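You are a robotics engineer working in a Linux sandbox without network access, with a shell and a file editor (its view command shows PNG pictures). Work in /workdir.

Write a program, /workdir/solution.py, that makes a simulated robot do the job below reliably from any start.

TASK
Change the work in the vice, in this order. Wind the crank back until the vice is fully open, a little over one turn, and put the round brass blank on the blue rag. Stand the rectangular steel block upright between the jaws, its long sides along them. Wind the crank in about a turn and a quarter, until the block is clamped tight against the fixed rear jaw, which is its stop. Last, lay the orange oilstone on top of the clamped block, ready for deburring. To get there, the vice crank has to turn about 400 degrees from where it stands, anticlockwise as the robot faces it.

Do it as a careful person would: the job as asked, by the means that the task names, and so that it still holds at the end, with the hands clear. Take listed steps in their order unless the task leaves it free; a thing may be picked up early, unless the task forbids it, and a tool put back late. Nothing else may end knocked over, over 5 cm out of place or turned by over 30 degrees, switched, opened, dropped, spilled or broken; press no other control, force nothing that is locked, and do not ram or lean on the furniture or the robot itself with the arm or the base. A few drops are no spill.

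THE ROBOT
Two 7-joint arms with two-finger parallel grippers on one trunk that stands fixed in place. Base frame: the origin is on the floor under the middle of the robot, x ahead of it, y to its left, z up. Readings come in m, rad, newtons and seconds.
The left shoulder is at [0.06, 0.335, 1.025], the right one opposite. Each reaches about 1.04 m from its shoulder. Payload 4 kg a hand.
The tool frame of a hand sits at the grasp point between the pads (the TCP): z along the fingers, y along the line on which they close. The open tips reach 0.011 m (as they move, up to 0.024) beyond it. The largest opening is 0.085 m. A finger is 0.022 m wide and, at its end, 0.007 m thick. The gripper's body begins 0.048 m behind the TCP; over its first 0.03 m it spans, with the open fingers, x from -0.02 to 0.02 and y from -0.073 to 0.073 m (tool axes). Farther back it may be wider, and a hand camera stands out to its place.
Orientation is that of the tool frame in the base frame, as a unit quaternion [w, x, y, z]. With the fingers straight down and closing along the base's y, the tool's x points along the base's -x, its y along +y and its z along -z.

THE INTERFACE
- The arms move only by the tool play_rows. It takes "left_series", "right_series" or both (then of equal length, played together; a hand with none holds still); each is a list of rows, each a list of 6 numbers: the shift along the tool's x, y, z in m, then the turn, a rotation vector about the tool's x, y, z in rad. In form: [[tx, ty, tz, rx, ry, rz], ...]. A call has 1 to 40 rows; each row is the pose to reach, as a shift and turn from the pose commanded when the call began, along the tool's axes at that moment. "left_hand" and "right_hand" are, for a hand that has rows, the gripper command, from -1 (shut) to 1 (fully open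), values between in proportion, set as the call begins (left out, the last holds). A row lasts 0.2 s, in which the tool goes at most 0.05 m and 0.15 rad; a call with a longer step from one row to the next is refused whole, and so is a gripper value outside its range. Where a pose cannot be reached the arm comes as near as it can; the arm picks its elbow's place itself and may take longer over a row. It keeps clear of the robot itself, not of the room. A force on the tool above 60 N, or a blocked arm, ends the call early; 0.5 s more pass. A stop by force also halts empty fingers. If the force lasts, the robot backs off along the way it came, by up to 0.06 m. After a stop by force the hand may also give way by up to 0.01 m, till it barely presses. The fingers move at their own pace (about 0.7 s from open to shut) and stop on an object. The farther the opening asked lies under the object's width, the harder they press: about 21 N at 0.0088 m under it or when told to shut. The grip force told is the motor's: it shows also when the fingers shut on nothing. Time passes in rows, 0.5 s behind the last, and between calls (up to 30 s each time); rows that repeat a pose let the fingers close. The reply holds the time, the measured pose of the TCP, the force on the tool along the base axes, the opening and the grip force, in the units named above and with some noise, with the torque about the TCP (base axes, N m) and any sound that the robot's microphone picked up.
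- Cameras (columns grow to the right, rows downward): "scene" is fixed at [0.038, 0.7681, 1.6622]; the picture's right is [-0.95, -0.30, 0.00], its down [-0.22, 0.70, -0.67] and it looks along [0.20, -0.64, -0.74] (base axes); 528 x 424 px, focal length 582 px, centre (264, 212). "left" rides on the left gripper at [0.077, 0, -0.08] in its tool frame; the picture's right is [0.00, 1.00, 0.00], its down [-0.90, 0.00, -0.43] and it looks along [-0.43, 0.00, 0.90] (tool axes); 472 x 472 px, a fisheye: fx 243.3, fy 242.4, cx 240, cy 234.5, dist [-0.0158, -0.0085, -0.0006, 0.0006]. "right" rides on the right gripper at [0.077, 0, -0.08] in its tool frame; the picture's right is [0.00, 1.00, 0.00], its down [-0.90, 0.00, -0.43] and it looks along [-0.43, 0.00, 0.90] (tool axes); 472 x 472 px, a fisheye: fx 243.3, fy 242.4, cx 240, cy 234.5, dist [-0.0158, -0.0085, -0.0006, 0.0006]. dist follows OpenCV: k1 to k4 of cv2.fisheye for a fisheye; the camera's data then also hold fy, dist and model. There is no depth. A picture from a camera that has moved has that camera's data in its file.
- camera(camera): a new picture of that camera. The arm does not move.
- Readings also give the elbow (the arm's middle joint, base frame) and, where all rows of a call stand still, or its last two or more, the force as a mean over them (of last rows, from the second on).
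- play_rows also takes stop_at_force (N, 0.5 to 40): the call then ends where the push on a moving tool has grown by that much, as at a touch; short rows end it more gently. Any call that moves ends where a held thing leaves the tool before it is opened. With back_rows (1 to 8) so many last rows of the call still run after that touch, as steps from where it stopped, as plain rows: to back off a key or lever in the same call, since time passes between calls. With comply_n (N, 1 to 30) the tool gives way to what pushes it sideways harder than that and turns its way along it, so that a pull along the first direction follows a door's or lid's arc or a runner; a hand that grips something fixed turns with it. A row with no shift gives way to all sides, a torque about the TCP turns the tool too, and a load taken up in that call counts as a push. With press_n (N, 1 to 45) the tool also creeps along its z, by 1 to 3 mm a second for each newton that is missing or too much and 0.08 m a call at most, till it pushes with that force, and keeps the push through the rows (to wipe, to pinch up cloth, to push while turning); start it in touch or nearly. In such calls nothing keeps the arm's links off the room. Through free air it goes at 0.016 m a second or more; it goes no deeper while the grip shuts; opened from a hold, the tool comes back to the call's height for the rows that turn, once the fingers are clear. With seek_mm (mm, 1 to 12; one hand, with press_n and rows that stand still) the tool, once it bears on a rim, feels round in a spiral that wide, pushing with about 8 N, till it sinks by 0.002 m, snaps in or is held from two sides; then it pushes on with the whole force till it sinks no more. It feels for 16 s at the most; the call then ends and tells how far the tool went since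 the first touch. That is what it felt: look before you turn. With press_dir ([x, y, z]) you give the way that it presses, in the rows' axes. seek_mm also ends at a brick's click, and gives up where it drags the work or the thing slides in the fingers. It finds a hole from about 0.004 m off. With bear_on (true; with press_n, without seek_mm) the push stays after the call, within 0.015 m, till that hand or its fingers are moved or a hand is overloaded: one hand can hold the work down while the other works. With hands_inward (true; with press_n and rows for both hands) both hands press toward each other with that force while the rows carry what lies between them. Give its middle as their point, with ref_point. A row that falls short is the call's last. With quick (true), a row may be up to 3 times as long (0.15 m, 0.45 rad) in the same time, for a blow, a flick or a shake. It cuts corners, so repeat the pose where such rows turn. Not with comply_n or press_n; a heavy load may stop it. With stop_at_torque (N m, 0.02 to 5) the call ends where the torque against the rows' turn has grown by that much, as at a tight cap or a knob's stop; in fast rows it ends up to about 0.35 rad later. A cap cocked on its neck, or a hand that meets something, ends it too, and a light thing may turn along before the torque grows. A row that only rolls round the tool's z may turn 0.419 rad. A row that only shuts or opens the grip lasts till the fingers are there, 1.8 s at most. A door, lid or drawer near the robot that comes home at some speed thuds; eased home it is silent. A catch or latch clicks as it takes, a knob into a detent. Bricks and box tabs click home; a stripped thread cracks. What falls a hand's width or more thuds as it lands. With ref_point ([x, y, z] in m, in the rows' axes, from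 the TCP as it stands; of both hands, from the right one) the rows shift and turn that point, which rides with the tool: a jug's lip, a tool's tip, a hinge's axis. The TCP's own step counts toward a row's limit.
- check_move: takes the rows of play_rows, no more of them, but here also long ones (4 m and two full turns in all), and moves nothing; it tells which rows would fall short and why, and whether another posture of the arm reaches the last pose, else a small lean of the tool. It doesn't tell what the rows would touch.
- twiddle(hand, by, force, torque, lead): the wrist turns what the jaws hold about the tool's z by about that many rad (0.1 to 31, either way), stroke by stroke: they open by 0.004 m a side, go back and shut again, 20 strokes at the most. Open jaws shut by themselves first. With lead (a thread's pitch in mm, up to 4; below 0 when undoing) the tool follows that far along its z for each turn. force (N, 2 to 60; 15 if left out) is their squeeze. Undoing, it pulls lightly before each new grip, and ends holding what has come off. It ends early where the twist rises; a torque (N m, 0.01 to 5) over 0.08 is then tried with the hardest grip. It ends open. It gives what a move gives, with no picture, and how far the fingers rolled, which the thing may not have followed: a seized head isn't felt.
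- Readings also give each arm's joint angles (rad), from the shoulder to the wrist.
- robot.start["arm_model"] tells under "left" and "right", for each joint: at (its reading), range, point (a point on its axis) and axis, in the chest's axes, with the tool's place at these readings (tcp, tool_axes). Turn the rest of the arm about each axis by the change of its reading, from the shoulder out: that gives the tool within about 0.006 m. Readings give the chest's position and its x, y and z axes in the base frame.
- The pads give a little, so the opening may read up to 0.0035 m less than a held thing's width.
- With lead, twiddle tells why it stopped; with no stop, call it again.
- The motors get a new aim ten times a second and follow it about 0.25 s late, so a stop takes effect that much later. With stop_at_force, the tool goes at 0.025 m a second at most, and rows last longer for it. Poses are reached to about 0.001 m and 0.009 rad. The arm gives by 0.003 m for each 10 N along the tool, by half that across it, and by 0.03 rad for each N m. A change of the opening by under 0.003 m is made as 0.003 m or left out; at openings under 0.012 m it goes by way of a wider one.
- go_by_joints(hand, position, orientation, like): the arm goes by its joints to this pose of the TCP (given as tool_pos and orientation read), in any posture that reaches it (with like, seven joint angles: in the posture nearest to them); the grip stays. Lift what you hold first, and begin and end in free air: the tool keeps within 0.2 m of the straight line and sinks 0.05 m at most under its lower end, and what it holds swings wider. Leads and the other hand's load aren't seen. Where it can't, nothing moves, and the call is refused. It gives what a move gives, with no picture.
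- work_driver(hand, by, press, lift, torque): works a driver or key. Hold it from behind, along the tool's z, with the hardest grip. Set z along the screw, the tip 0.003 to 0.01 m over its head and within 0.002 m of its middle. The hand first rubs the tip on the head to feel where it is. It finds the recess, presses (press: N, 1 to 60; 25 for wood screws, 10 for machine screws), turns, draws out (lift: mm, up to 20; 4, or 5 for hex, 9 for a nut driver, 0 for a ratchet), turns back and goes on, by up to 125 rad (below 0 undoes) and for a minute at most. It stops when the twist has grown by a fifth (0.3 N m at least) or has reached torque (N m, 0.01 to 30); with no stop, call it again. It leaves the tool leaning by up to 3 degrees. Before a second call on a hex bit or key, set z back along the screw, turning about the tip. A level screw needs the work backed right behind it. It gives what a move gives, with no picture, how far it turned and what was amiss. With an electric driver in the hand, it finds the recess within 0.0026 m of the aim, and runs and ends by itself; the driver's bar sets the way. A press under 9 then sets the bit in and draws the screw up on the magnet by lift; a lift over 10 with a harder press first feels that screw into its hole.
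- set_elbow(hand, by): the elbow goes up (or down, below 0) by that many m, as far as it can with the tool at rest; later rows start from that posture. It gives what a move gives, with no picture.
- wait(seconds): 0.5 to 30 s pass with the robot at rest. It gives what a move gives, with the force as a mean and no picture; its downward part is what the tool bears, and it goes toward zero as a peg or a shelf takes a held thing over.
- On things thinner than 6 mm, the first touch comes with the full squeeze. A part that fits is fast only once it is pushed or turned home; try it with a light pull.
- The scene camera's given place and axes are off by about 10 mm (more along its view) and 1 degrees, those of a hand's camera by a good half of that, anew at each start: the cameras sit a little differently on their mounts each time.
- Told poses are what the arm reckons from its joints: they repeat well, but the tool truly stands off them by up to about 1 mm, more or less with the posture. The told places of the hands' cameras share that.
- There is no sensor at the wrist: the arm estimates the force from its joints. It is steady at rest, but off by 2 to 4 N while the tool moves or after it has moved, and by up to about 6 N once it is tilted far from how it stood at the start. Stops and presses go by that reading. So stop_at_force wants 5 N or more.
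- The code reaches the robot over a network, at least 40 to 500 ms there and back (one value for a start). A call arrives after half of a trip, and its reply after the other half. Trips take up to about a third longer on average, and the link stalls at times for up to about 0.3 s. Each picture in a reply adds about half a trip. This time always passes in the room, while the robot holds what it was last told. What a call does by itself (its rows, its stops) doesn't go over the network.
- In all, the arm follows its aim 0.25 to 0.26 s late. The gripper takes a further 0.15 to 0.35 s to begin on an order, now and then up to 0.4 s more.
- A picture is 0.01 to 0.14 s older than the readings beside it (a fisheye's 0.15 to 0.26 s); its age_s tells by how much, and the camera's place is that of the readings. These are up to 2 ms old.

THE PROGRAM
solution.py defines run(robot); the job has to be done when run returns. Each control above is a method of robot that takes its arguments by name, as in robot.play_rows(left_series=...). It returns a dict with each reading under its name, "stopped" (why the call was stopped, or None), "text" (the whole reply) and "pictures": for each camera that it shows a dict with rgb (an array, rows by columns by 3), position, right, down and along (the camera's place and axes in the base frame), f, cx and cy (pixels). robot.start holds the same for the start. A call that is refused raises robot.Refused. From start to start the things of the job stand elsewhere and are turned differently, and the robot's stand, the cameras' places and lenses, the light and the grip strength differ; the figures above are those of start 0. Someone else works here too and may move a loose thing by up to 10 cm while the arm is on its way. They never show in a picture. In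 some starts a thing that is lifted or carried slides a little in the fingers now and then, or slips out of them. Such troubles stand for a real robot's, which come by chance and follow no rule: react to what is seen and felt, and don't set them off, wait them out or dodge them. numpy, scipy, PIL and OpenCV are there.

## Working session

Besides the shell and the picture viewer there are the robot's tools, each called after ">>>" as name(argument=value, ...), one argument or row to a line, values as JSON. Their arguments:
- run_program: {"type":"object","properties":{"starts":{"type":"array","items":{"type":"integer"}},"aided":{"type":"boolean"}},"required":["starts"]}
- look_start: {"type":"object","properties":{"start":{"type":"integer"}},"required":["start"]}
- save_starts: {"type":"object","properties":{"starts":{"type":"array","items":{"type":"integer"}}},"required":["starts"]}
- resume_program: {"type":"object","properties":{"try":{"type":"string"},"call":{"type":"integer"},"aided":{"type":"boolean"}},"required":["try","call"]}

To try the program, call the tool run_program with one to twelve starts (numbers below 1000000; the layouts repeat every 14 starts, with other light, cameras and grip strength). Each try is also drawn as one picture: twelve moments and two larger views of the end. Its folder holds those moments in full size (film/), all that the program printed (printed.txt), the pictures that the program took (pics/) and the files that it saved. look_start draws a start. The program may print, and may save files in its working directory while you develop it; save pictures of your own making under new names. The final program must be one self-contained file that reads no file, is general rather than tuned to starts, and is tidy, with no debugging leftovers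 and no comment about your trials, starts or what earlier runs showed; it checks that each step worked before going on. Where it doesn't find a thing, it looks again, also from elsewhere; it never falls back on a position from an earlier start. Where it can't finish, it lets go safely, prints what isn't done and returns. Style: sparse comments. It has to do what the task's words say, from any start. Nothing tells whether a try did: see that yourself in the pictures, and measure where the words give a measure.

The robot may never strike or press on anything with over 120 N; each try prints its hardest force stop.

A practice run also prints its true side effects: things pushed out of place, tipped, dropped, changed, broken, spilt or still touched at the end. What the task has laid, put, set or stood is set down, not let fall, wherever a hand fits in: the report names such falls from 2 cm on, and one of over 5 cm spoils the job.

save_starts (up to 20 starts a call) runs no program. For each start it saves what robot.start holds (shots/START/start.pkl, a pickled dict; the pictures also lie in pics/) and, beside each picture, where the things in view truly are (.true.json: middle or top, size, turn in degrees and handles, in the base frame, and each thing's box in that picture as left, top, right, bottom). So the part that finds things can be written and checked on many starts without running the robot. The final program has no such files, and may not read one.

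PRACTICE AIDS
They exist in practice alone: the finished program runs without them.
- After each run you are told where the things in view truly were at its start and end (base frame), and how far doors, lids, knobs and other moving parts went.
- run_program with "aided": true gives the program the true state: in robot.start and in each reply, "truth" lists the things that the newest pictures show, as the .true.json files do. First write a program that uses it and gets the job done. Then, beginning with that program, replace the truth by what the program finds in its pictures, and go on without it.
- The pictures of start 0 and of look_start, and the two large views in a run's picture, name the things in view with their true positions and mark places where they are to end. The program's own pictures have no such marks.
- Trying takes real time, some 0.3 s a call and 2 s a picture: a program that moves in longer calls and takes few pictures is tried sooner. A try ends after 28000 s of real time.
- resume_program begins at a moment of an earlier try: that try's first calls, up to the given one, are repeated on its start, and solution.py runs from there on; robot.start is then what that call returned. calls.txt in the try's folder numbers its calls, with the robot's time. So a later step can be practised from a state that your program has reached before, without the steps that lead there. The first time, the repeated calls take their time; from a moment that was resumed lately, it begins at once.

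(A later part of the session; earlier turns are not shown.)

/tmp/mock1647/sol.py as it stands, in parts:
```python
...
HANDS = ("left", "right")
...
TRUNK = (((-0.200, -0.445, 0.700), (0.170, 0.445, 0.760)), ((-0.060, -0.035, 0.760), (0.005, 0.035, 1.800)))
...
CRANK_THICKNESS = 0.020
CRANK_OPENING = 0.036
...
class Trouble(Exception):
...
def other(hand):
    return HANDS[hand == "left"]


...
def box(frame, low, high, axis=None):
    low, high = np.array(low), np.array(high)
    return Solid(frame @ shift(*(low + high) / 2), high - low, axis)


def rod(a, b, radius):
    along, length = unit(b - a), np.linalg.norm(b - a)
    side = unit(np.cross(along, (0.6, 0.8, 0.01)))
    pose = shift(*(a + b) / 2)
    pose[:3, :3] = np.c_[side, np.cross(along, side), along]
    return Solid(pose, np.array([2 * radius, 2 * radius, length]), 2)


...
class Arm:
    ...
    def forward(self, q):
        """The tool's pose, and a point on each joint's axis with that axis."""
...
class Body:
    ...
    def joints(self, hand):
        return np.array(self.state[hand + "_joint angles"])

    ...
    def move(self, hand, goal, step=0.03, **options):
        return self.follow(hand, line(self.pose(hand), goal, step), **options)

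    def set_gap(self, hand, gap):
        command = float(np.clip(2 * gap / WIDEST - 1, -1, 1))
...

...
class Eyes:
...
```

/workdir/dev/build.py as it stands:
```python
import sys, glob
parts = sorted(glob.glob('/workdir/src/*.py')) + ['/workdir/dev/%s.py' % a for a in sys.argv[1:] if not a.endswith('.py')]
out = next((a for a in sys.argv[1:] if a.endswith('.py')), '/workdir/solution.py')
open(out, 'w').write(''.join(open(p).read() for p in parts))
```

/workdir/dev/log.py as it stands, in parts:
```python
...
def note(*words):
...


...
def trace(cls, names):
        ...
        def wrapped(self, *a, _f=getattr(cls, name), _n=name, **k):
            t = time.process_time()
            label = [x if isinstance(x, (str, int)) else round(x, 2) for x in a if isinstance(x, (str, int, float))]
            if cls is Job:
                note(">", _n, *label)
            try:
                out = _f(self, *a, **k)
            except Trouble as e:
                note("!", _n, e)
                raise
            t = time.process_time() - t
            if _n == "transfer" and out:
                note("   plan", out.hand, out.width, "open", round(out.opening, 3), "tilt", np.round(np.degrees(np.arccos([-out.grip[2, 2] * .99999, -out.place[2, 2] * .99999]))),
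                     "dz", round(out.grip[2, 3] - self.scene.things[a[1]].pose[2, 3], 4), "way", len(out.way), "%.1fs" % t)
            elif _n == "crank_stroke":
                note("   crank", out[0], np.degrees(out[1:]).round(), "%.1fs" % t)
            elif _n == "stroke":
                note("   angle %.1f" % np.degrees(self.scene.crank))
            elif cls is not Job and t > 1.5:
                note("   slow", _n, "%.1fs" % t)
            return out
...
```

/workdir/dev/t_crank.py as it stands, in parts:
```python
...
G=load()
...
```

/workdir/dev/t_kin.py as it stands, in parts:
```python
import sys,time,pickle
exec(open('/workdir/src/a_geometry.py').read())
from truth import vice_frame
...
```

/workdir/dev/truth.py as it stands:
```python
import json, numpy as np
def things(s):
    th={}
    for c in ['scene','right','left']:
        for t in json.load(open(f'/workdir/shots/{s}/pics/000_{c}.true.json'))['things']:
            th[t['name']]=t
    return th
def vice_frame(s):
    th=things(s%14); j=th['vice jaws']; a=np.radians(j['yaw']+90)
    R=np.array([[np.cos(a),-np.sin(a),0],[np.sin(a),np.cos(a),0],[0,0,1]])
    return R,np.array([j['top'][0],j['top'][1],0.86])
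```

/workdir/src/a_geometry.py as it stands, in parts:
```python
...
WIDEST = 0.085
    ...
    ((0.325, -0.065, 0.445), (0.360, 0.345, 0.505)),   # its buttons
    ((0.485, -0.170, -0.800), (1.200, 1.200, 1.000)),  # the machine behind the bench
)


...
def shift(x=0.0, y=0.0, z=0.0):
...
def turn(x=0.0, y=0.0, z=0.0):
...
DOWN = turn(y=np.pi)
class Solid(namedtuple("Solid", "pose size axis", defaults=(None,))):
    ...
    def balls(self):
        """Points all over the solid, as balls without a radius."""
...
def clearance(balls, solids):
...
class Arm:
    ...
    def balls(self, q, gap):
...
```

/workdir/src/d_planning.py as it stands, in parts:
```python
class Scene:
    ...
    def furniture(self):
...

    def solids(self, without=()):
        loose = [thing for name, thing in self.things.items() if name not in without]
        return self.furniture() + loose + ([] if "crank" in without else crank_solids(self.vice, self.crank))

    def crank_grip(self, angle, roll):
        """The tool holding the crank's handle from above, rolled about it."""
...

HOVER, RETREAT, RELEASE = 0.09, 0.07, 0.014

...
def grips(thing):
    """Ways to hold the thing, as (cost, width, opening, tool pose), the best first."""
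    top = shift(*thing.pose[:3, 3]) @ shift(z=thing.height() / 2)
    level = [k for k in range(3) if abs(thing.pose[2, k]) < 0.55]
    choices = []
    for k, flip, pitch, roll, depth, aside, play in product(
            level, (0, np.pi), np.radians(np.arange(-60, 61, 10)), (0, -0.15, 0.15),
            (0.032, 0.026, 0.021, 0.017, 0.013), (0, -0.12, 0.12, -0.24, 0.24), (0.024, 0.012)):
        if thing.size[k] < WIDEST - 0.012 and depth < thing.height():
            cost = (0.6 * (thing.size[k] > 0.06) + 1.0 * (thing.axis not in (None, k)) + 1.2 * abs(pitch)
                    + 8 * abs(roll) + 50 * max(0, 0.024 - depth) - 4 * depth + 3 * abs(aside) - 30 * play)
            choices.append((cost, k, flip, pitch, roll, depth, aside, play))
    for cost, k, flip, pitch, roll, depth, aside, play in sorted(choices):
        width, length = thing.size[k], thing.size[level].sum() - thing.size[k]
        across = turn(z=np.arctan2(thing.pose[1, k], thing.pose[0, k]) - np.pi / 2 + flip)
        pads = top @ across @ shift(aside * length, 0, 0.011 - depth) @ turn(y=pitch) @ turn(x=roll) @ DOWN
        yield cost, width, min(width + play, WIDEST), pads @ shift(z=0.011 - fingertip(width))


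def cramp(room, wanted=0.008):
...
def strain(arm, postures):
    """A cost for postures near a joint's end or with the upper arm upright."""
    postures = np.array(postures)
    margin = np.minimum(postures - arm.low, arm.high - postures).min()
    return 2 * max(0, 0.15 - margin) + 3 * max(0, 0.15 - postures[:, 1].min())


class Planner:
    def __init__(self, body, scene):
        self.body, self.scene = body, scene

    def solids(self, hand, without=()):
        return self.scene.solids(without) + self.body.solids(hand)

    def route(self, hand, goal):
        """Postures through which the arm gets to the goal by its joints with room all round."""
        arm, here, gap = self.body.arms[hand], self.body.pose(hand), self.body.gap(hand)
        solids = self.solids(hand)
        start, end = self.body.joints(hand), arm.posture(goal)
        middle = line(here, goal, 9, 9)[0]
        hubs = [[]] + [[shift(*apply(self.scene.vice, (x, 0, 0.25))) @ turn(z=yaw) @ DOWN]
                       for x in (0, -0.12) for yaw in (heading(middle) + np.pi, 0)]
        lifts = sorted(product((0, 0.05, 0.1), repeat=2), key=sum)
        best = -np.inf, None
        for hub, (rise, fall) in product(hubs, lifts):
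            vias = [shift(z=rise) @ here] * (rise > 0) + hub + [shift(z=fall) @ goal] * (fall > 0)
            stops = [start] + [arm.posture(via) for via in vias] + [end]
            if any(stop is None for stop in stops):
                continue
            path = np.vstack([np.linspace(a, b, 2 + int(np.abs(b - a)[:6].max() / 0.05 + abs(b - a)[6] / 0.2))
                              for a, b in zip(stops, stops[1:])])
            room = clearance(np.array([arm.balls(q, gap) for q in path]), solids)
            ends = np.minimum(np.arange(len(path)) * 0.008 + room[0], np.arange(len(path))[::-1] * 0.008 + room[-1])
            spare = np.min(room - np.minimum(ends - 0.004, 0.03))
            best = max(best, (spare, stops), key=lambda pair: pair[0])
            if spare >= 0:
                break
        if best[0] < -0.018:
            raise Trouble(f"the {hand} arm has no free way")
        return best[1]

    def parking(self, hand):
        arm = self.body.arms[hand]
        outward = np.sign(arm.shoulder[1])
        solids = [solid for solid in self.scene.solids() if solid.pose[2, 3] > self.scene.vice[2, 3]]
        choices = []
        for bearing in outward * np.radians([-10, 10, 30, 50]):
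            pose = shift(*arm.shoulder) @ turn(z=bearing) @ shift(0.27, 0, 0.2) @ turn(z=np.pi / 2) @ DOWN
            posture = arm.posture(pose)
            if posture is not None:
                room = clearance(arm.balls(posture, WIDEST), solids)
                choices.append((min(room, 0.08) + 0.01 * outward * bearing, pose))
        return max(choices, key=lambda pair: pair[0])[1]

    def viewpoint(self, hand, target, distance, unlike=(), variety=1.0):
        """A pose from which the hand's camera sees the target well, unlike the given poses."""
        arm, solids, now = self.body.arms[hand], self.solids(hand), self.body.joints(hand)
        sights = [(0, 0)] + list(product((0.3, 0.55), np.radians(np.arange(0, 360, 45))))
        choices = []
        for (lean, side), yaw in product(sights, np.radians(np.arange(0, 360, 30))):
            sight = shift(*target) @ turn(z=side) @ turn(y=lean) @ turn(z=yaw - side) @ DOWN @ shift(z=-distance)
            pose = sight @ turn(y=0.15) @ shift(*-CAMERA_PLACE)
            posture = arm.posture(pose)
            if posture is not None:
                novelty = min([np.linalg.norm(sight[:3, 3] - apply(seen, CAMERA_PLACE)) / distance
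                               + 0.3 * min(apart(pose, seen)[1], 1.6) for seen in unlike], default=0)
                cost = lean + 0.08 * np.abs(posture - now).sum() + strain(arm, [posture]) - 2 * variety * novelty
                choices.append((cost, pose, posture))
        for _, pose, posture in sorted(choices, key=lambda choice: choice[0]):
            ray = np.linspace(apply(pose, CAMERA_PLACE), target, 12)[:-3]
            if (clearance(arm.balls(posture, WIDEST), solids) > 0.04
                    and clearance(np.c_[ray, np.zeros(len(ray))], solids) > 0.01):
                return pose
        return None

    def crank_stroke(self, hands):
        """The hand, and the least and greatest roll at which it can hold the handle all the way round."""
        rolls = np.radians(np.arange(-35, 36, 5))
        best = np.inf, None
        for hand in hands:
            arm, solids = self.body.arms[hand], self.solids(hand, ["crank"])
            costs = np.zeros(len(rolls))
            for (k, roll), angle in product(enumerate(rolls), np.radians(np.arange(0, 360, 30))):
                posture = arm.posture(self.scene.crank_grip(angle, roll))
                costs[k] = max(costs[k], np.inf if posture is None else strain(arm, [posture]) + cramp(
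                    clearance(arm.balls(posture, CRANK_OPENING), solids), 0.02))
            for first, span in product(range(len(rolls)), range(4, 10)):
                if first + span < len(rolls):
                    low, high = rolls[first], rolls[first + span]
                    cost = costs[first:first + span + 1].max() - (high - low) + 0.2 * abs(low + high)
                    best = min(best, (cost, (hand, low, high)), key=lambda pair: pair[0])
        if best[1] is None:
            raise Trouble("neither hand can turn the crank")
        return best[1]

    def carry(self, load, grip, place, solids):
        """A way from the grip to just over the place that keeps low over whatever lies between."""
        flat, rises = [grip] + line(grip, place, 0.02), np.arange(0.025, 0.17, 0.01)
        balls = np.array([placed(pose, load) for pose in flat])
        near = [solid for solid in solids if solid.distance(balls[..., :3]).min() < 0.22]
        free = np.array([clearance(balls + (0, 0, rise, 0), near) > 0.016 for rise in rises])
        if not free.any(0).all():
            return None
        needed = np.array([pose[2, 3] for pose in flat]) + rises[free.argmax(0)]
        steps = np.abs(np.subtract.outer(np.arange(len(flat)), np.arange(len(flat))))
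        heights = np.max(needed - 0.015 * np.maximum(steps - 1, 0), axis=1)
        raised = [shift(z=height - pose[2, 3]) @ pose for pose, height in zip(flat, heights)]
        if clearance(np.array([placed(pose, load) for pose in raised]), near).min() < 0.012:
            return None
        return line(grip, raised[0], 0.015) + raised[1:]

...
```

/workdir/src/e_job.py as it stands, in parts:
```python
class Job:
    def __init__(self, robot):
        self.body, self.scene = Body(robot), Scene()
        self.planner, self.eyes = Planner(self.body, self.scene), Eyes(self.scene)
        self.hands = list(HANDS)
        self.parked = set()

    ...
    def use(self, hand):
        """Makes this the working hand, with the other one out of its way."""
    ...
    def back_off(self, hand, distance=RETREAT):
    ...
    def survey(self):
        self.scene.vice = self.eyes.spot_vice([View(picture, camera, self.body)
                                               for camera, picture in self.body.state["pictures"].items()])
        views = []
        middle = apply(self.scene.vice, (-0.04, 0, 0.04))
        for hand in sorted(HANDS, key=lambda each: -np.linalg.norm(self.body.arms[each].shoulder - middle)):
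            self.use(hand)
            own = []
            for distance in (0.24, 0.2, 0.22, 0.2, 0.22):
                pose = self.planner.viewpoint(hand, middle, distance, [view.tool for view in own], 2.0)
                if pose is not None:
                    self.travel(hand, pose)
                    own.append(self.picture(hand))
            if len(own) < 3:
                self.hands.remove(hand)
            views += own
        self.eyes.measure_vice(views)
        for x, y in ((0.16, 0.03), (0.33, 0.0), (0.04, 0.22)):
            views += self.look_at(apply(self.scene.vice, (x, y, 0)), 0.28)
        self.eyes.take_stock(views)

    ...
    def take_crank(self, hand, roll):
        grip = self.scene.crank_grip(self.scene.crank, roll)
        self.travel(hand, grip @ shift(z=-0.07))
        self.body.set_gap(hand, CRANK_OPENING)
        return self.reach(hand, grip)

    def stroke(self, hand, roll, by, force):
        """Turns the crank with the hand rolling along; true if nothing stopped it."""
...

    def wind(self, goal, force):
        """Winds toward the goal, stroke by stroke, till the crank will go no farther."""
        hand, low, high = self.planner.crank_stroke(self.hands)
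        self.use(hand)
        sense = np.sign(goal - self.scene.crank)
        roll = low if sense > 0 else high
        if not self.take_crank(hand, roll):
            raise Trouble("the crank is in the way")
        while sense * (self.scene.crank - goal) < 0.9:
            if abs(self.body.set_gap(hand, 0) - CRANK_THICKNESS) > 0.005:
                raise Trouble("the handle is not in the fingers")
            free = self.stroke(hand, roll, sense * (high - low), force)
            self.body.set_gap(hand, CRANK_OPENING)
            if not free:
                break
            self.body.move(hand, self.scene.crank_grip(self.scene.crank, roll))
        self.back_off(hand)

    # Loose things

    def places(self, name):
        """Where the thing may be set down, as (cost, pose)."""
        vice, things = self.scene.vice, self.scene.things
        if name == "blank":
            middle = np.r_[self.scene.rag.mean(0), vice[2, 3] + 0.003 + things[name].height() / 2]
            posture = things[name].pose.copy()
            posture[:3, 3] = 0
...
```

View /workdir/dev/s.png

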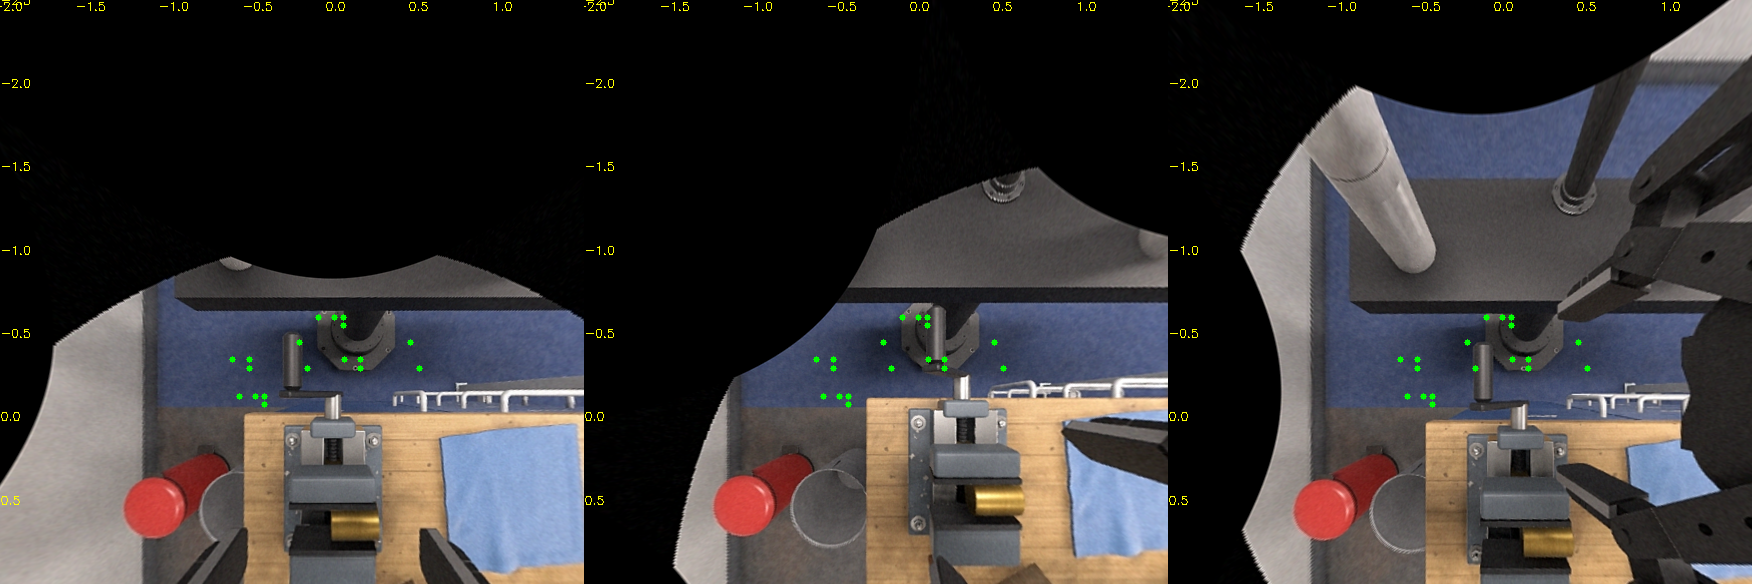

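```bash
cd /workdir && python3 - <<'E'
p='src/a_geometry.py'; s=open(p).read()
s=s.replace('''  # the machine behind the bench
''','''  # the machine behind the bench
    ((-2.000, -1.200, -0.800), (1.200, -1.060, 1.000)),  # the side wall
''')
open(p,'w').write(s)
p='src/d_planning.py'; s=open(p).read()
a=s.index('    def parking('); b=s.index('    def viewpoint(')
s=s[:a]+'''    def parking(self, hand):
        arm, solids = self.body.arms[hand], self.scene.furniture()
        choices = []
        for bearing in np.sign(arm.shoulder[1]) * np.radians(np.arange(0, 91, 15)):
            pose = shift(*arm.shoulder) @ turn(z=bearing) @ shift(0.27, 0, 0.2) @ turn(z=np.pi) @ DOWN
            posture = arm.posture(pose)
            room = clearance(arm.balls(posture, WIDEST), solids)
            away = np.linalg.norm((pose - self.scene.vice)[:2, 3])
            choices.append((3 * min(room, 0.12) + min(away, 0.6) - 0.01 * abs(bearing), pose))
        return max(choices, key=lambda pair: pair[0])[1]

'''+s[b:]
s=s.replace('''    """A cost for postures near a joint's end or with the upper arm upright."""''','''    """A cost for postures near a joint's end, or with the upper arm upright or the wrist straight."""''')
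s=s.replace('''3 * max(0, 0.15 - postures[:, 1].min())''','''3 * max(0, 0.15 - postures[:, 1].min()) + 4 * max(0, 0.45 - postures[:, 5].min())''')
open(p,'w').write(s)
E
python3 dev/t_crank.py 2>&1 | cut -c1-220
```

```text
0 l           --          |          --          |          --          |          --          |          --          |          --          | 0.03 0.69  1.7  1.9 14| 0.18 0.85  1.6  1.8 13| 0.33 1.01  1.6  1.7 13
0 r           --          |          --          | 0.70 1.32  1.7  1.7 -28| 0.57 1.06  1.7  1.7 -19| 0.46 0.79  1.7  1.7 -1| 0.36 0.51  1.7  1.8 15| 0.28 0.21  1.7  1.9 14| 0.23 -0.15 -2.1  3.0 13|          --          
1 l  0.45 0.89 -2.4 -2.1 13| 0.38 0.75 -2.6 -2.2 13| 0.33 0.63 -2.9 -2.5 14|          --          |          --          | 0.33 0.64  2.6  2.9 15| 0.37 0.75  2.3  2.6 14| 0.44 0.89  2.2  2.4 13| 0.53 1.04  2.1  2.3 13
1 r           --          | 0.64 1.37  1.4  1.5 13| 0.51 1.15  1.4  1.5 14| 0.39 0.91  1.4  1.4 15| 0.27 0.67  1.3  1.4 15| 0.17 0.41  1.1  1.3 15| 0.09 0.19  0.3  1.1 14|          --          |          --          
2 l  0.36 0.84 -2.3 -1.9 13| 0.28 0.69 -2.5 -2.1 13| 0.22 0.56 -2.8 -2.4 14|          --          |          --          | 0.22 0.57  2.5  2.8 15| 0.28 0.69  2.2  2.6 14| 0.35 0.84  2.1  2.4 13| 0.45 0.99  2.0  2.2 13
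2 r           --          | 0.66 1.39  1.4  1.4 13| 0.53 1.17  1.3  1.4 14| 0.41 0.94  1.3  1.3 15| 0.30 0.70  1.2  1.3 15| 0.20 0.45  0.9  1.2 15| 0.13 0.26  0.2  1.0 14|          --          |          --          
4 l  0.30 0.33 -3.0 -1.9 13|          --          | 0.34 0.32  2.2  2.6 14| 0.41 0.55  2.0  2.2 15| 0.49 0.80  2.0  2.1 15| 0.60 1.05  1.9  2.0 15| 0.72 1.30  1.9  2.0 14|          --          |          --          
4 r  0.51 1.17  1.9  2.0 13| 0.39 0.99  1.9  2.1 14| 0.28 0.81  2.0  2.2 14| 0.18 0.62  2.1  2.3 15| 0.09 0.44  2.3  2.6 15|          --          |          --          |          --          |          --          
5 l  0.48 0.95 -2.4 -2.1 13| 0.40 0.81 -2.5 -2.2 13| 0.34 0.68 -2.7 -2.4 14|          --          |          --          | 0.31 0.60  2.7  3.0 15| 0.35 0.69  2.4  2.7 14| 0.41 0.82  2.2  2.5 13| 0.49 0.97  2.1  2.4 13
5 r           --          | 0.74 1.48  1.5  1.5 13| 0.61 1.25  1.4  1.5 14| 0.49 1.00  1.4  1.4 15| 0.37 0.75  1.3  1.4 15| 0.27 0.48  1.2  1.3 15| 0.19 0.23  0.6  1.2 14| 0.14 0.19 -0.9  0.9 13|          --          
7 l           --          |          --          |          --          |          --          |          --          |          --          |          --          |          --          | 0.19 0.83  1.6  1.9 13
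7 r           --          |          --          |          --          |          --          | 0.69 1.02  1.8  1.8  3| 0.58 0.72  1.8  1.8  5| 0.49 0.41  1.8  1.9 11| 0.44 0.13  1.9  2.6 13| 0.42 0.12 -2.8  2.9 13
8 l           --          |          --          |          --          |          --          |          --          |          --          | 0.08 0.70  1.8  2.0 14| 0.22 0.87  1.7  1.9 13| 0.36 1.03  1.7  1.8 13
8 r           --          |          --          | 0.73 1.34  1.8  1.8 14| 0.60 1.08  1.8  1.8 15| 0.48 0.81  1.8  1.8 15| 0.38 0.53  1.8  1.9 15| 0.31 0.24  1.9  2.2 14|          --          |          --          
11 l           --          |          --          | 0.30 0.22  1.7  1.9 14| 0.38 0.53  1.7  1.8 12| 0.48 0.81  1.7  1.7 -9| 0.59 1.09  1.7  1.7 -24| 0.72 1.35  1.7  1.7 -31|          --          |          --          
Traceback (most recent call last):
  File "/workdir/dev/t_crank.py", line 8, in <module>
    J.use(hand); J.parked.clear()
    ~~~~~^^^^^^
  File "/tmp/mock1689/sol.py", line 594, in use
    self.park(other(hand))
    ~~~~~~~~~^^^^^^^^^^^^^
  File "/tmp/mock1689/sol.py", line 868, in wrapped
    out = _f(self, *a, **k)
  File "/tmp/mock1689/sol.py", line 589, in park
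    self.travel(hand, self.planner.parking(hand))
    ~~~~~~~~~~~^^^^^^^^^^^^^^^^^^^^^^^^^^^^^^^^^^
  File "/tmp/mock1689/sol.py", line 579, in travel
    stops = self.planner.route(hand, goal)
  File "/tmp/mock1689/sol.py", line 868, in wrapped
    out = _f(self, *a, **k)
  File "/tmp/mock1689/sol.py", line 447, in route
    raise Trouble(f"the {hand} arm has no free way")
sol.Trouble: the left arm has no free way
```

```bash
cd /workdir && python3 - <<'E'
p='src/d_planning.py'; s=open(p).read()
a=s.index('    def route('); b=s.index('    def parking(')
s=s[:a]+'''    def route(self, hand, goal):
        """Postures through which the arm gets to the goal by its joints, drawn up where it needs room."""
        arm, gap, solids = self.body.arms[hand], self.body.gap(hand), self.solids(hand)
        start, end = self.body.joints(hand), arm.posture(goal)
        shoulder = np.eye(7)[1]
        most, best = -0.018, None
        for first, second in sorted(product((0, 0.1, 0.2, 0.35, 0.5), repeat=2), key=sum):
            stops = [start] + [posture - by * shoulder for posture, by in ((start, first), (end, second)) if by] + [end]
            path = np.vstack([np.linspace(a, b, 2 + int(np.abs(b - a)[:6].max() / 0.04 + abs(b - a)[6] / 0.2))
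                              for a, b in zip(stops, stops[1:])])
            balls = np.array([arm.balls(posture, gap) for posture in path])
            room = clearance(balls, solids)
            gone = np.r_[0, np.cumsum(np.linalg.norm(np.diff(balls, axis=0), axis=-1).max(1))]
            wanted = np.minimum(room[0] + 0.3 * gone, room[-1] + 0.3 * (gone[-1] - gone))
            spare = np.min(room - np.minimum(wanted - 0.004, 0.035))
            if spare > most:
                most, best = spare, stops
            if spare >= 0:
                break
        if best is None:
            raise Trouble(f"the {hand} arm has no free way")
        return best

'''+s[b:]
a=s.index('    def crank_stroke('); b=s.index('    def carry(')
s=s[:a]+'''    def stroke(self, hand, angle, sense, near=None):
        """The best stroke of the crank from this angle, as (cost, the hand's roll at first, turn)."""
        arm, solids = self.body.arms[hand], self.solids(hand, ["crank"])
        best = np.inf, 0, 0
        for roll in np.radians(np.arange(-40, 41, 5)):
            worst, last = 0, near
            for by in sense * np.radians(np.arange(0, 51, 10)):
                posture = arm.posture(self.scene.crank_grip(angle + by, roll + by))
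                if posture is None or abs(roll + by) > 0.7 or (last is not None and abs(posture - last)[6] > 1.5):
                    break
                room = clearance(arm.balls(posture, CRANK_OPENING), solids)
                worst, last = max(worst, strain(arm, [posture]) + cramp(room, 0.02)), posture
                if by:
                    best = min(best, (worst - 2 * abs(by) + 0.4 * abs(roll + by / 2), roll, by))
        return best

    def crank_hand(self, hands):
        costs = [max(self.stroke(hand, angle, 1)[0] for angle in np.radians(np.arange(0, 360, 45))) for hand in hands]
        if not np.isfinite(min(costs)):
            raise Trouble("neither hand can turn the crank")
        return hands[np.argmin(costs)]

'''+s[b:]
open(p,'w').write(s)
p='src/e_job.py'; s=open(p).read()
a=s.index('    def wind('); b=s.index('    # Loose things')
s=s[:a]+'''    def wind(self, goal, force):
        """Winds toward the goal, stroke by stroke, till the crank will go no farther."""
        hand = self.planner.crank_hand(self.hands)
        self.use(hand)
        sense = np.sign(goal - self.scene.crank)
        _, roll, by = self.planner.stroke(hand, self.scene.crank, sense)
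        if not self.take_crank(hand, roll):
            raise Trouble("the crank is in the way")
        while sense * (self.scene.crank - goal) < 0.9:
            if abs(self.body.set_gap(hand, 0) - CRANK_THICKNESS) > 0.005:
                raise Trouble("the handle is not in the fingers")
            free = self.stroke(hand, roll, by, force)
            self.body.set_gap(hand, CRANK_OPENING)
            if not free:
                break
            _, roll, by = self.planner.stroke(hand, self.scene.crank, sense, self.body.joints(hand))
            self.body.move(hand, self.scene.crank_grip(self.scene.crank, roll))
        self.back_off(hand)

'''+s[b:]
open(p,'w').write(s)
p='dev/log.py'; s=open(p).read()
s=s.replace('''            elif _n == "crank_stroke":
                note("   crank", out[0], np.degrees(out[1:]).round(), "%.1fs" % t)
            elif _n == "stroke":''','''            elif _n == "crank_hand":
                note("   crank", out, "%.1fs" % t)
            elif _n == "stroke":''').replace('"crank_stroke"','"crank_hand"')
open(p,'w').write(s)
E
(python3 dev/mock.py 0 1 2 4 5 6 7 > /tmp/m1.txt 2>&1 &); python3 dev/mock.py 8 9 10 11 12 13 > /tmp/m2.txt 2>&1; sleep 20; cat /tmp/m1.txt /tmp/m2.txt
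```

```text
== 0 18s /tmp/mock1710
   crank right 1.1s
   plan right 0.05 open 0.074 tilt [30. 30.] dz 0.0192 way 16 1.6s
   plan right 0.04 open 0.064 tilt [10. 10.] dz 0.032 way 13 0.4s
   crank right 1.4s
   plan right 0.028 open 0.052 tilt [0. 0.] dz 0.0195 way 21 2.0s
29
48
Traceback (most recent call last):
  File "/tmp/mock1710/sol.py", line 577, in travel
    stops = self.planner.route(hand, goal)
  File "/tmp/mock1710/sol.py", line 867, in wrapped
    out = _f(self, *a, **k)
  File "/tmp/mock1710/sol.py", line 431, in route
    path = np.vstack([np.linspace(a, b, 2 + int(np.abs(b - a)[:6].max() / 0.04 + abs(b - a)[6] / 0.2))
                                                       ~~^~~
TypeError: unsupported operand type(s) for -: 'NoneType' and 'float'
== 1 20s /tmp/mock1710
   crank right 1.6s
   plan right 0.05 open 0.074 tilt [10. 10.] dz 0.0094 way 17 6.0s
   plan right 0.04 open 0.064 tilt [0. 0.] dz 0.0322 way 14 0.1s
   crank right 1.5s
24
32
Traceback (most recent call last):
  File "/tmp/mock1710/sol.py", line 577, in travel
    stops = self.planner.route(hand, goal)
  File "/tmp/mock1710/sol.py", line 867, in wrapped
    out = _f(self, *a, **k)
  File "/tmp/mock1710/sol.py", line 431, in route
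    path = np.vstack([np.linspace(a, b, 2 + int(np.abs(b - a)[:6].max() / 0.04 + abs(b - a)[6] / 0.2))
                                                       ~~^~~
TypeError: unsupported operand type(s) for -: 'NoneType' and 'float'
== 2 11s /tmp/mock1710
   crank right 1.6s
   plan right 0.05 open 0.074 tilt [0. 0.] dz 0.0096 way 17 0.4s
   plan right 0.07 open 0.085 tilt [0. 0.] dz 0.0147 way 17 1.1s
   crank right 1.6s
24
37
== 4 11s /tmp/mock1710
   crank right 1.4s
   plan right 0.05 open 0.074 tilt [0. 0.] dz 0.0096 way 17 0.2s
   plan right 0.07 open 0.085 tilt [20. 20.] dz 0.0144 way 15 0.7s
   crank right 1.4s
   plan right 0.028 open 0.052 tilt [0. 0.] dz 0.0195 way 17 0.4s
29
41
Traceback (most recent call last):
  File "/tmp/mock1710/sol.py", line 577, in travel
    stops = self.planner.route(hand, goal)
  File "/tmp/mock1710/sol.py", line 867, in wrapped
    out = _f(self, *a, **k)
  File "/tmp/mock1710/sol.py", line 431, in route
    path = np.vstack([np.linspace(a, b, 2 + int(np.abs(b - a)[:6].max() / 0.04 + abs(b - a)[6] / 0.2))
                                                       ~~^~~
TypeError: unsupported operand type(s) for -: 'NoneType' and 'float'
   LIMIT right [ 0.89  0.87 -0.06  0.7   0.06  2.05  1.45]
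== 5 11s /tmp/mock1710
   crank right 1.5s
   plan right 0.05 open 0.074 tilt [10. 10.] dz 0.0094 way 16 0.6s
   plan right 0.04 open 0.064 tilt [0. 0.] dz 0.0362 way 22 1.5s
   crank right 1.5s
24
34
Traceback (most recent call last):
  File "/tmp/mock1710/sol.py", line 577, in travel
    stops = self.planner.route(hand, goal)
  File "/tmp/mock1710/sol.py", line 867, in wrapped
    out = _f(self, *a, **k)
  File "/tmp/mock1710/sol.py", line 431, in route
    path = np.vstack([np.linspace(a, b, 2 + int(np.abs(b - a)[:6].max() / 0.04 + abs(b - a)[6] / 0.2))
                                                       ~~^~~
TypeError: unsupported operand type(s) for -: 'NoneType' and 'float'
== 6 23s /tmp/mock1710
   crank right 1.5s
   plan right 0.05 open 0.074 tilt [10. 10.] dz 0.0094 way 17 7.2s
   plan right 0.04 open 0.064 tilt [10. 10.] dz 0.036 way 18 0.9s
   crank right 1.4s
24
33
Traceback (most recent call last):
  File "/tmp/mock1710/sol.py", line 720, in pick_and_place
    plan = self.hover(name)
  File "/tmp/mock1710/sol.py", line 867, in wrapped
    out = _f(self, *a, **k)
  File "/tmp/mock1710/sol.py", line 705, in hover
    raise Trouble(f"the {name} is out of reach")
sol.Trouble: the blank is out of reach
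== 7 52s /tmp/mock1710
   crank right 1.0s
   slow transfer 47.6s
! hover the blank is out of reach
! pick_and_place the blank is out of reach
! bring the blank is out of reach
16
27
Traceback (most recent call last):
  File "/tmp/mock1711/sol.py", line 577, in travel
    stops = self.planner.route(hand, goal)
  File "/tmp/mock1711/sol.py", line 867, in wrapped
    out = _f(self, *a, **k)
  File "/tmp/mock1711/sol.py", line 431, in route
    path = np.vstack([np.linspace(a, b, 2 + int(np.abs(b - a)[:6].max() / 0.04 + abs(b - a)[6] / 0.2))
                                                       ~~^~~
TypeError: unsupported operand type(s) for -: 'NoneType' and 'float'
   LIMIT right [1.4  0.94 0.18 0.5  0.05 2.05 1.9 ]
== 8 14s /tmp/mock1711
   crank right 1.2s
   plan right 0.05 open 0.074 tilt [30. 30.] dz 0.0192 way 16 1.4s
   plan right 0.04 open 0.064 tilt [30. 30.] dz 0.0346 way 14 2.2s
   crank right 1.4s
24
38
Traceback (most recent call last):
  File "/tmp/mock1711/sol.py", line 577, in travel
    stops = self.planner.route(hand, goal)
  File "/tmp/mock1711/sol.py", line 867, in wrapped
    out = _f(self, *a, **k)
  File "/tmp/mock1711/sol.py", line 431, in route
    path = np.vstack([np.linspace(a, b, 2 + int(np.abs(b - a)[:6].max() / 0.04 + abs(b - a)[6] / 0.2))
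                                                       ~~^~~
TypeError: unsupported operand type(s) for -: 'NoneType' and 'float'
== 9 9s /tmp/mock1711
   crank right 1.8s
   plan right 0.05 open 0.074 tilt [0. 0.] dz 0.0096 way 17 0.3s
   plan right 0.04 open 0.064 tilt [0. 0.] dz 0.0322 way 21 0.3s
   crank right 1.6s
24
34
Traceback (most recent call last):
  File "/tmp/mock1711/sol.py", line 577, in travel
    stops = self.planner.route(hand, goal)
  File "/tmp/mock1711/sol.py", line 867, in wrapped
    out = _f(self, *a, **k)
  File "/tmp/mock1711/sol.py", line 431, in route
    path = np.vstack([np.linspace(a, b, 2 + int(np.abs(b - a)[:6].max() / 0.04 + abs(b - a)[6] / 0.2))
                                                       ~~^~~
TypeError: unsupported operand type(s) for -: 'NoneType' and 'float'
== 10 11s /tmp/mock1711
   crank right 1.5s
   plan right 0.05 open 0.074 tilt [0. 0.] dz 0.0096 way 17 0.4s
   plan right 0.07 open 0.085 tilt [10. 10.] dz 0.0146 way 16 1.2s
   crank right 1.5s
24
38
== 11 29s /tmp/mock1711
   crank right 1.1s
   plan right 0.05 open 0.074 tilt [0. 0.] dz 0.0096 way 17 0.2s
   plan right 0.04 open 0.064 tilt [10. 10.] dz 0.036 way 25 2.1s
   crank right 1.1s
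   plan right 0.028 open 0.052 tilt [40. 40.] dz 0.0203 way 16 7.8s
   plan right 0.028 open 0.04 tilt [40. 40.] dz 0.0203 way 17 7.5s
29
49
Traceback (most recent call last):
  File "/tmp/mock1711/sol.py", line 720, in pick_and_place
    plan = self.hover(name)
  File "/tmp/mock1711/sol.py", line 867, in wrapped
    out = _f(self, *a, **k)
  File "/tmp/mock1711/sol.py", line 705, in hover
    raise Trouble(f"the {name} is out of reach")
sol.Trouble: the blank is out of reach
== 12 50s /tmp/mock1711
   crank right 0.9s
   slow transfer 45.4s
! hover the blank is out of reach
! pick_and_place the blank is out of reach
! bring the blank is out of reach
16
27
Traceback (most recent call last):
  File "/tmp/mock1711/sol.py", line 577, in travel
    stops = self.planner.route(hand, goal)
  File "/tmp/mock1711/sol.py", line 867, in wrapped
    out = _f(self, *a, **k)
  File "/tmp/mock1711/sol.py", line 431, in route
    path = np.vstack([np.linspace(a, b, 2 + int(np.abs(b - a)[:6].max() / 0.04 + abs(b - a)[6] / 0.2))
                                                       ~~^~~
TypeError: unsupported operand type(s) for -: 'NoneType' and 'float'
== 13 16s /tmp/mock1711
   crank left 1.5s
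   plan left 0.05 open 0.074 tilt [10. 10.] dz 0.0094 way 17 4.1s
   plan right 0.04 open 0.064 tilt [10. 10.] dz 0.036 way 15 0.5s
   crank right 1.5s
24
38
```

```bash
cd /workdir && python3 - <<'E'
p='src/b_body.py'; s=open(p).read()
a=s.index('    def solids(')
s=s[:a]+'''    def solids(self, hand, posture):
        """The parts of the robot that this hand has to keep clear of, with the other arm in that posture."""
        tool, points, _ = self.arms[other(hand)].forward(posture)
        columns = [rod(arm.shoulder - (0, 0, 0.3), arm.shoulder, 0.048) for arm in self.arms.values()]
        return columns + [box(np.eye(4), *corners) for corners in TRUNK] + [
            rod(points[1], points[3], 0.05), rod(points[3], points[5], 0.055), rod(points[5], tool[:3, 3], 0.11)]
'''
open(p,'w').write(s)
p='src/d_planning.py'; s=open(p).read()
s=s.replace('''        self.body, self.scene = body, scene

    def solids(self, hand, without=()):
        return self.scene.solids(without) + self.body.solids(hand)
''','''        self.body, self.scene = body, scene
        self.rest = {hand: self.parking(hand) for hand in HANDS}

    def solids(self, hand, without=()):
        """What the hand has to keep clear of once the other one is parked."""
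        parked = self.body.arms[other(hand)].posture(self.rest[other(hand)])
        return self.scene.solids(without) + self.body.solids(hand, parked)
''')
s=s.replace('''        arm, gap, solids = self.body.arms[hand], self.body.gap(hand), self.solids(hand)
''','''        arm, gap = self.body.arms[hand], self.body.gap(hand)
        solids = self.scene.solids() + self.body.solids(hand, self.body.joints(other(hand)))
''')
s=s.replace('''    def stroke(self, hand, angle, sense, near=None):
        """The best stroke of the crank from this angle, as (cost, the hand's roll at first, turn)."""
''','''    def stroke(self, hand, angle, sense, near=None, from_above=False):
        """The best stroke of the crank from this angle, as (cost, the hand's roll at first, turn)."""
''')
s=s.replace('''            worst, last = 0, near
''','''            worst, last = 0, near
            if from_above and arm.posture(self.scene.crank_grip(angle, roll) @ shift(z=-CRANK_HOVER)) is None:
                continue
''')
s=s.replace('''HOVER, RETREAT, RELEASE = 0.09, 0.07, 0.014''','''HOVER, CRANK_HOVER, RETREAT, RELEASE = 0.09, 0.06, 0.07, 0.014''')
s=s.replace("2 * max(0, 0.15 - margin)","2 * max(0, 0.1 - margin)")
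s=s.replace("+ 1.2 * abs(pitch)\n","+ 1.2 * abs(pitch) ** 0.7\n")
open(p,'w').write(s)
p='src/e_job.py'; s=open(p).read()
s=s.replace('''        self.planner, self.eyes = Planner(self.body, self.scene), Eyes(self.scene)
''','''        self.planner, self.eyes = None, Eyes(self.scene)
''')
s=s.replace("self.planner.parking(hand)","self.planner.rest[hand]")
s=s.replace('''        views = []
        middle = apply''','''        self.planner = Planner(self.body, self.scene)
        views = []
        middle = apply''')
s=s.replace("grip @ shift(z=-0.07))","grip @ shift(z=-CRANK_HOVER))")
s=s.replace("self.planner.stroke(hand, self.scene.crank, sense)","self.planner.stroke(hand, self.scene.crank, sense, from_above=True)")
s=s.replace('''            self.body.move(hand, self.scene.crank_grip(self.scene.crank, roll))
        self.back_off(hand)
''','''            self.body.move(hand, self.scene.crank_grip(self.scene.crank, roll))
        roll = self.planner.stroke(hand, self.scene.crank, -sense, self.body.joints(hand), True)[1]
        self.body.move(hand, self.scene.crank_grip(self.scene.crank, roll))
        self.back_off(hand, CRANK_HOVER)
''')
open(p,'w').write(s)
E
(python3 dev/mock.py 0 1 2 4 5 6 7 > /tmp/m1.txt 2>&1 &); python3 dev/mock.py 8 9 10 11 12 13 3 > /tmp/m2.txt 2>&1; sleep 10; cat /tmp/m1.txt /tmp/m2.txt | grep -v '^[0-9]*$' | grep -v crank
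```

```text
== 0 33s /tmp/mock1897
   plan left 0.05 open 0.074 tilt [10. 10.] dz 0.0154 way 17 5.5s
   plan left 0.05 open 0.074 tilt [0. 0.] dz 0.0156 way 17 5.0s
   plan left 0.04 open 0.064 tilt [0. 0.] dz 0.0322 way 13 1.9s
   plan right 0.028 open 0.052 tilt [0. 0.] dz 0.0195 way 21 1.7s
== 1 15s /tmp/mock1897
   plan left 0.05 open 0.074 tilt [0. 0.] dz 0.0096 way 17 3.9s
   plan right 0.04 open 0.064 tilt [0. 0.] dz 0.0322 way 14 0.2s
   plan right 0.028 open 0.052 tilt [0. 0.] dz 0.0195 way 19 0.3s
== 2 13s /tmp/mock1897
   plan right 0.05 open 0.074 tilt [0. 0.] dz 0.0096 way 17 0.1s
   plan right 0.07 open 0.085 tilt [0. 0.] dz 0.0147 way 17 1.0s
   plan right 0.028 open 0.052 tilt [0. 0.] dz 0.0195 way 22 0.4s
== 4 12s /tmp/mock1897
   plan left 0.05 open 0.074 tilt [0. 0.] dz 0.0096 way 17 0.2s
   plan left 0.07 open 0.085 tilt [20. 20.] dz 0.0144 way 15 0.7s
   plan right 0.028 open 0.052 tilt [0. 0.] dz 0.0195 way 17 0.4s
== 5 13s /tmp/mock1897
   plan left 0.05 open 0.074 tilt [0. 0.] dz 0.0096 way 17 0.2s
   plan right 0.07 open 0.085 tilt [0. 0.] dz 0.0147 way 22 2.2s
   plan right 0.028 open 0.052 tilt [0. 0.] dz 0.0235 way 15 0.4s
== 6 17s /tmp/mock1897
   plan left 0.05 open 0.074 tilt [0. 0.] dz 0.0096 way 17 4.0s
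   plan right 0.04 open 0.064 tilt [10. 10.] dz 0.036 way 18 1.2s
   plan right 0.028 open 0.052 tilt [10. 10.] dz 0.0193 way 14 0.6s
== 7 16s /tmp/mock1897
   plan left 0.05 open 0.074 tilt [0. 0.] dz 0.0096 way 17 0.2s
   plan left 0.04 open 0.064 tilt [0. 0.] dz 0.0322 way 14 0.1s
   plan right 0.028 open 0.052 tilt [30. 30.] dz 0.0177 way 15 3.8s
== 8 12s /tmp/mock1898
   plan left 0.05 open 0.074 tilt [0. 0.] dz 0.0096 way 17 0.2s
   plan left 0.04 open 0.064 tilt [0. 0.] dz 0.0322 way 14 0.7s
   plan right 0.028 open 0.052 tilt [0. 0.] dz 0.0195 way 15 0.5s
== 9 11s /tmp/mock1898
   plan right 0.05 open 0.074 tilt [0. 0.] dz 0.0096 way 17 0.1s
   plan right 0.04 open 0.064 tilt [0. 0.] dz 0.0322 way 21 0.3s
   plan right 0.028 open 0.052 tilt [0. 0.] dz 0.0195 way 22 0.3s
== 10 25s /tmp/mock1898
   plan right 0.05 open 0.074 tilt [0. 0.] dz 0.0096 way 17 0.1s
   plan right 0.07 open 0.085 tilt [10. 10.] dz 0.0146 way 16 1.2s
   plan right 0.028 open 0.052 tilt [20. 20.] dz 0.0187 way 26 6.8s
== 11 32s /tmp/mock1898
   plan left 0.05 open 0.074 tilt [0. 0.] dz 0.0096 way 17 0.2s
   plan left 0.04 open 0.064 tilt [0. 0.] dz 0.0322 way 14 1.0s
   plan right 0.028 open 0.052 tilt [40. 40.] dz 0.0203 way 16 9.4s
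Traceback (most recent call last):
  File "/tmp/mock1898/sol.py", line 728, in pick_and_place
    plan = self.hover(name)
  File "/tmp/mock1898/sol.py", line 875, in wrapped
    out = _f(self, *a, **k)
  File "/tmp/mock1898/sol.py", line 713, in hover
    raise Trouble(f"the {name} is out of reach")
sol.Trouble: the stone is out of reach
== 12 18s /tmp/mock1898
   plan left 0.05 open 0.074 tilt [0. 0.] dz 0.0096 way 17 0.2s
   plan left 0.04 open 0.064 tilt [0. 0.] dz 0.0322 way 28 0.3s
   slow transfer 10.0s
! hover the stone is out of reach
! pick_and_place the stone is out of reach
! bring the stone is out of reach
== 13 19s /tmp/mock1898
   plan left 0.05 open 0.074 tilt [10. 10.] dz 0.0094 way 17 4.1s
   plan right 0.04 open 0.064 tilt [10. 10.] dz 0.036 way 15 0.6s
   plan right 0.028 open 0.052 tilt [0. 0.] dz 0.0195 way 16 0.5s
== 3 45s /tmp/mock1898
   plan right 0.05 open 0.074 tilt [0. 0.] dz 0.0096 way 17 0.1s
   plan right 0.04 open 0.064 tilt [0. 0.] dz 0.0322 way 26 0.4s
   plan right 0.028 open 0.052 tilt [22. 22.] dz 0.0225 way 25 16.6s
```

```bash
cd /workdir/dev && python3 - <<'E'
from truth import *
for n in range(14):
    R,o=vice_frame(n); th=things(n); a=np.degrees(np.arctan2(R[1,0],R[0,0]))
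    out=[]
    for k in ('milled steel block','oilstone','scrap tin','blue rag'):
        if k in th: out.append('%s %s %4d'%(k[-5:],np.round((np.array(th[k]['centre'])-o)@R,3)[:2],(th[k].get('yaw',a)-a+90)%180-90))
    print(n,' | '.join(out))
E
python3 - <<'E'
import cv2
a=[cv2.resize(cv2.imread('/workdir/shots/%d/pics/000_scene.png'%n),None,fx=1.7,fy=1.7,interpolation=cv2.INTER_CUBIC) for n in (12,11)]
import numpy as np
cv2.imwrite('/workdir/dev/s.png',np.hstack([a[0][:720,:897],a[1][:720,:897]]))
E
```

```text
0 block [0.   0.11]   79 | stone [ 0.077 -0.101]    0 | e rag [0.014 0.26 ]    0
1 block [0.196 0.063]   79 | stone [0.012 0.108]  -11 | p tin [ 0.278 -0.05 ]  -90 | e rag [0.014 0.26 ]    0
2 block [0.192 0.073]   12 | stone [ 0.131 -0.088]    5 | p tin [ 0.279 -0.049]  -90 | e rag [0.014 0.26 ]    0
3 block [0.243 0.05 ]  -61 | stone [ 0.4   -0.046]  -75 | e rag [0.014 0.26 ]    0
4 block [0.168 0.095]  -60 | stone [ 0.167 -0.015]   15 | e rag [0.014 0.26 ]    0
5 block [0.199 0.074]  -23 | stone [0.12 0.08]  -85 | p tin [ 0.278 -0.05 ]  -90 | e rag [0.015 0.26 ]    0
6 block [0.149 0.101]  -18 | stone [ 0.19  -0.047]  -69 | e rag [0.014 0.26 ]    0
7 block [0.206 0.068]   88 | stone [ 0.2   -0.064]  -88 | e rag [0.014 0.26 ]    0
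8 block [0.184 0.081]   84 | stone [ 0.149 -0.094]   54 | e rag [0.014 0.26 ]    0
9 block [0.127 0.049]    5 | stone [ 0.122 -0.102]  -20 | p tin [ 0.279 -0.049]  -90 | e rag [0.014 0.26 ]    0
10 block [0.205 0.092]   16 | stone [ 0.375 -0.086]  -75 | p tin [ 0.279 -0.049]  -90 | e rag [0.015 0.26 ]    0
11 block [0.151 0.088]  -54 | stone [ 0.205 -0.063]   89 | e rag [0.014 0.26 ]    0
12 block [0.14  0.054]   53 | stone [0.295 0.093]  -42 | e rag [0.014 0.26 ]    0
13 block [0.226 0.064]   54 | stone [ 0.137 -0.016]  -56 | e rag [0.014 0.26 ]    0
```

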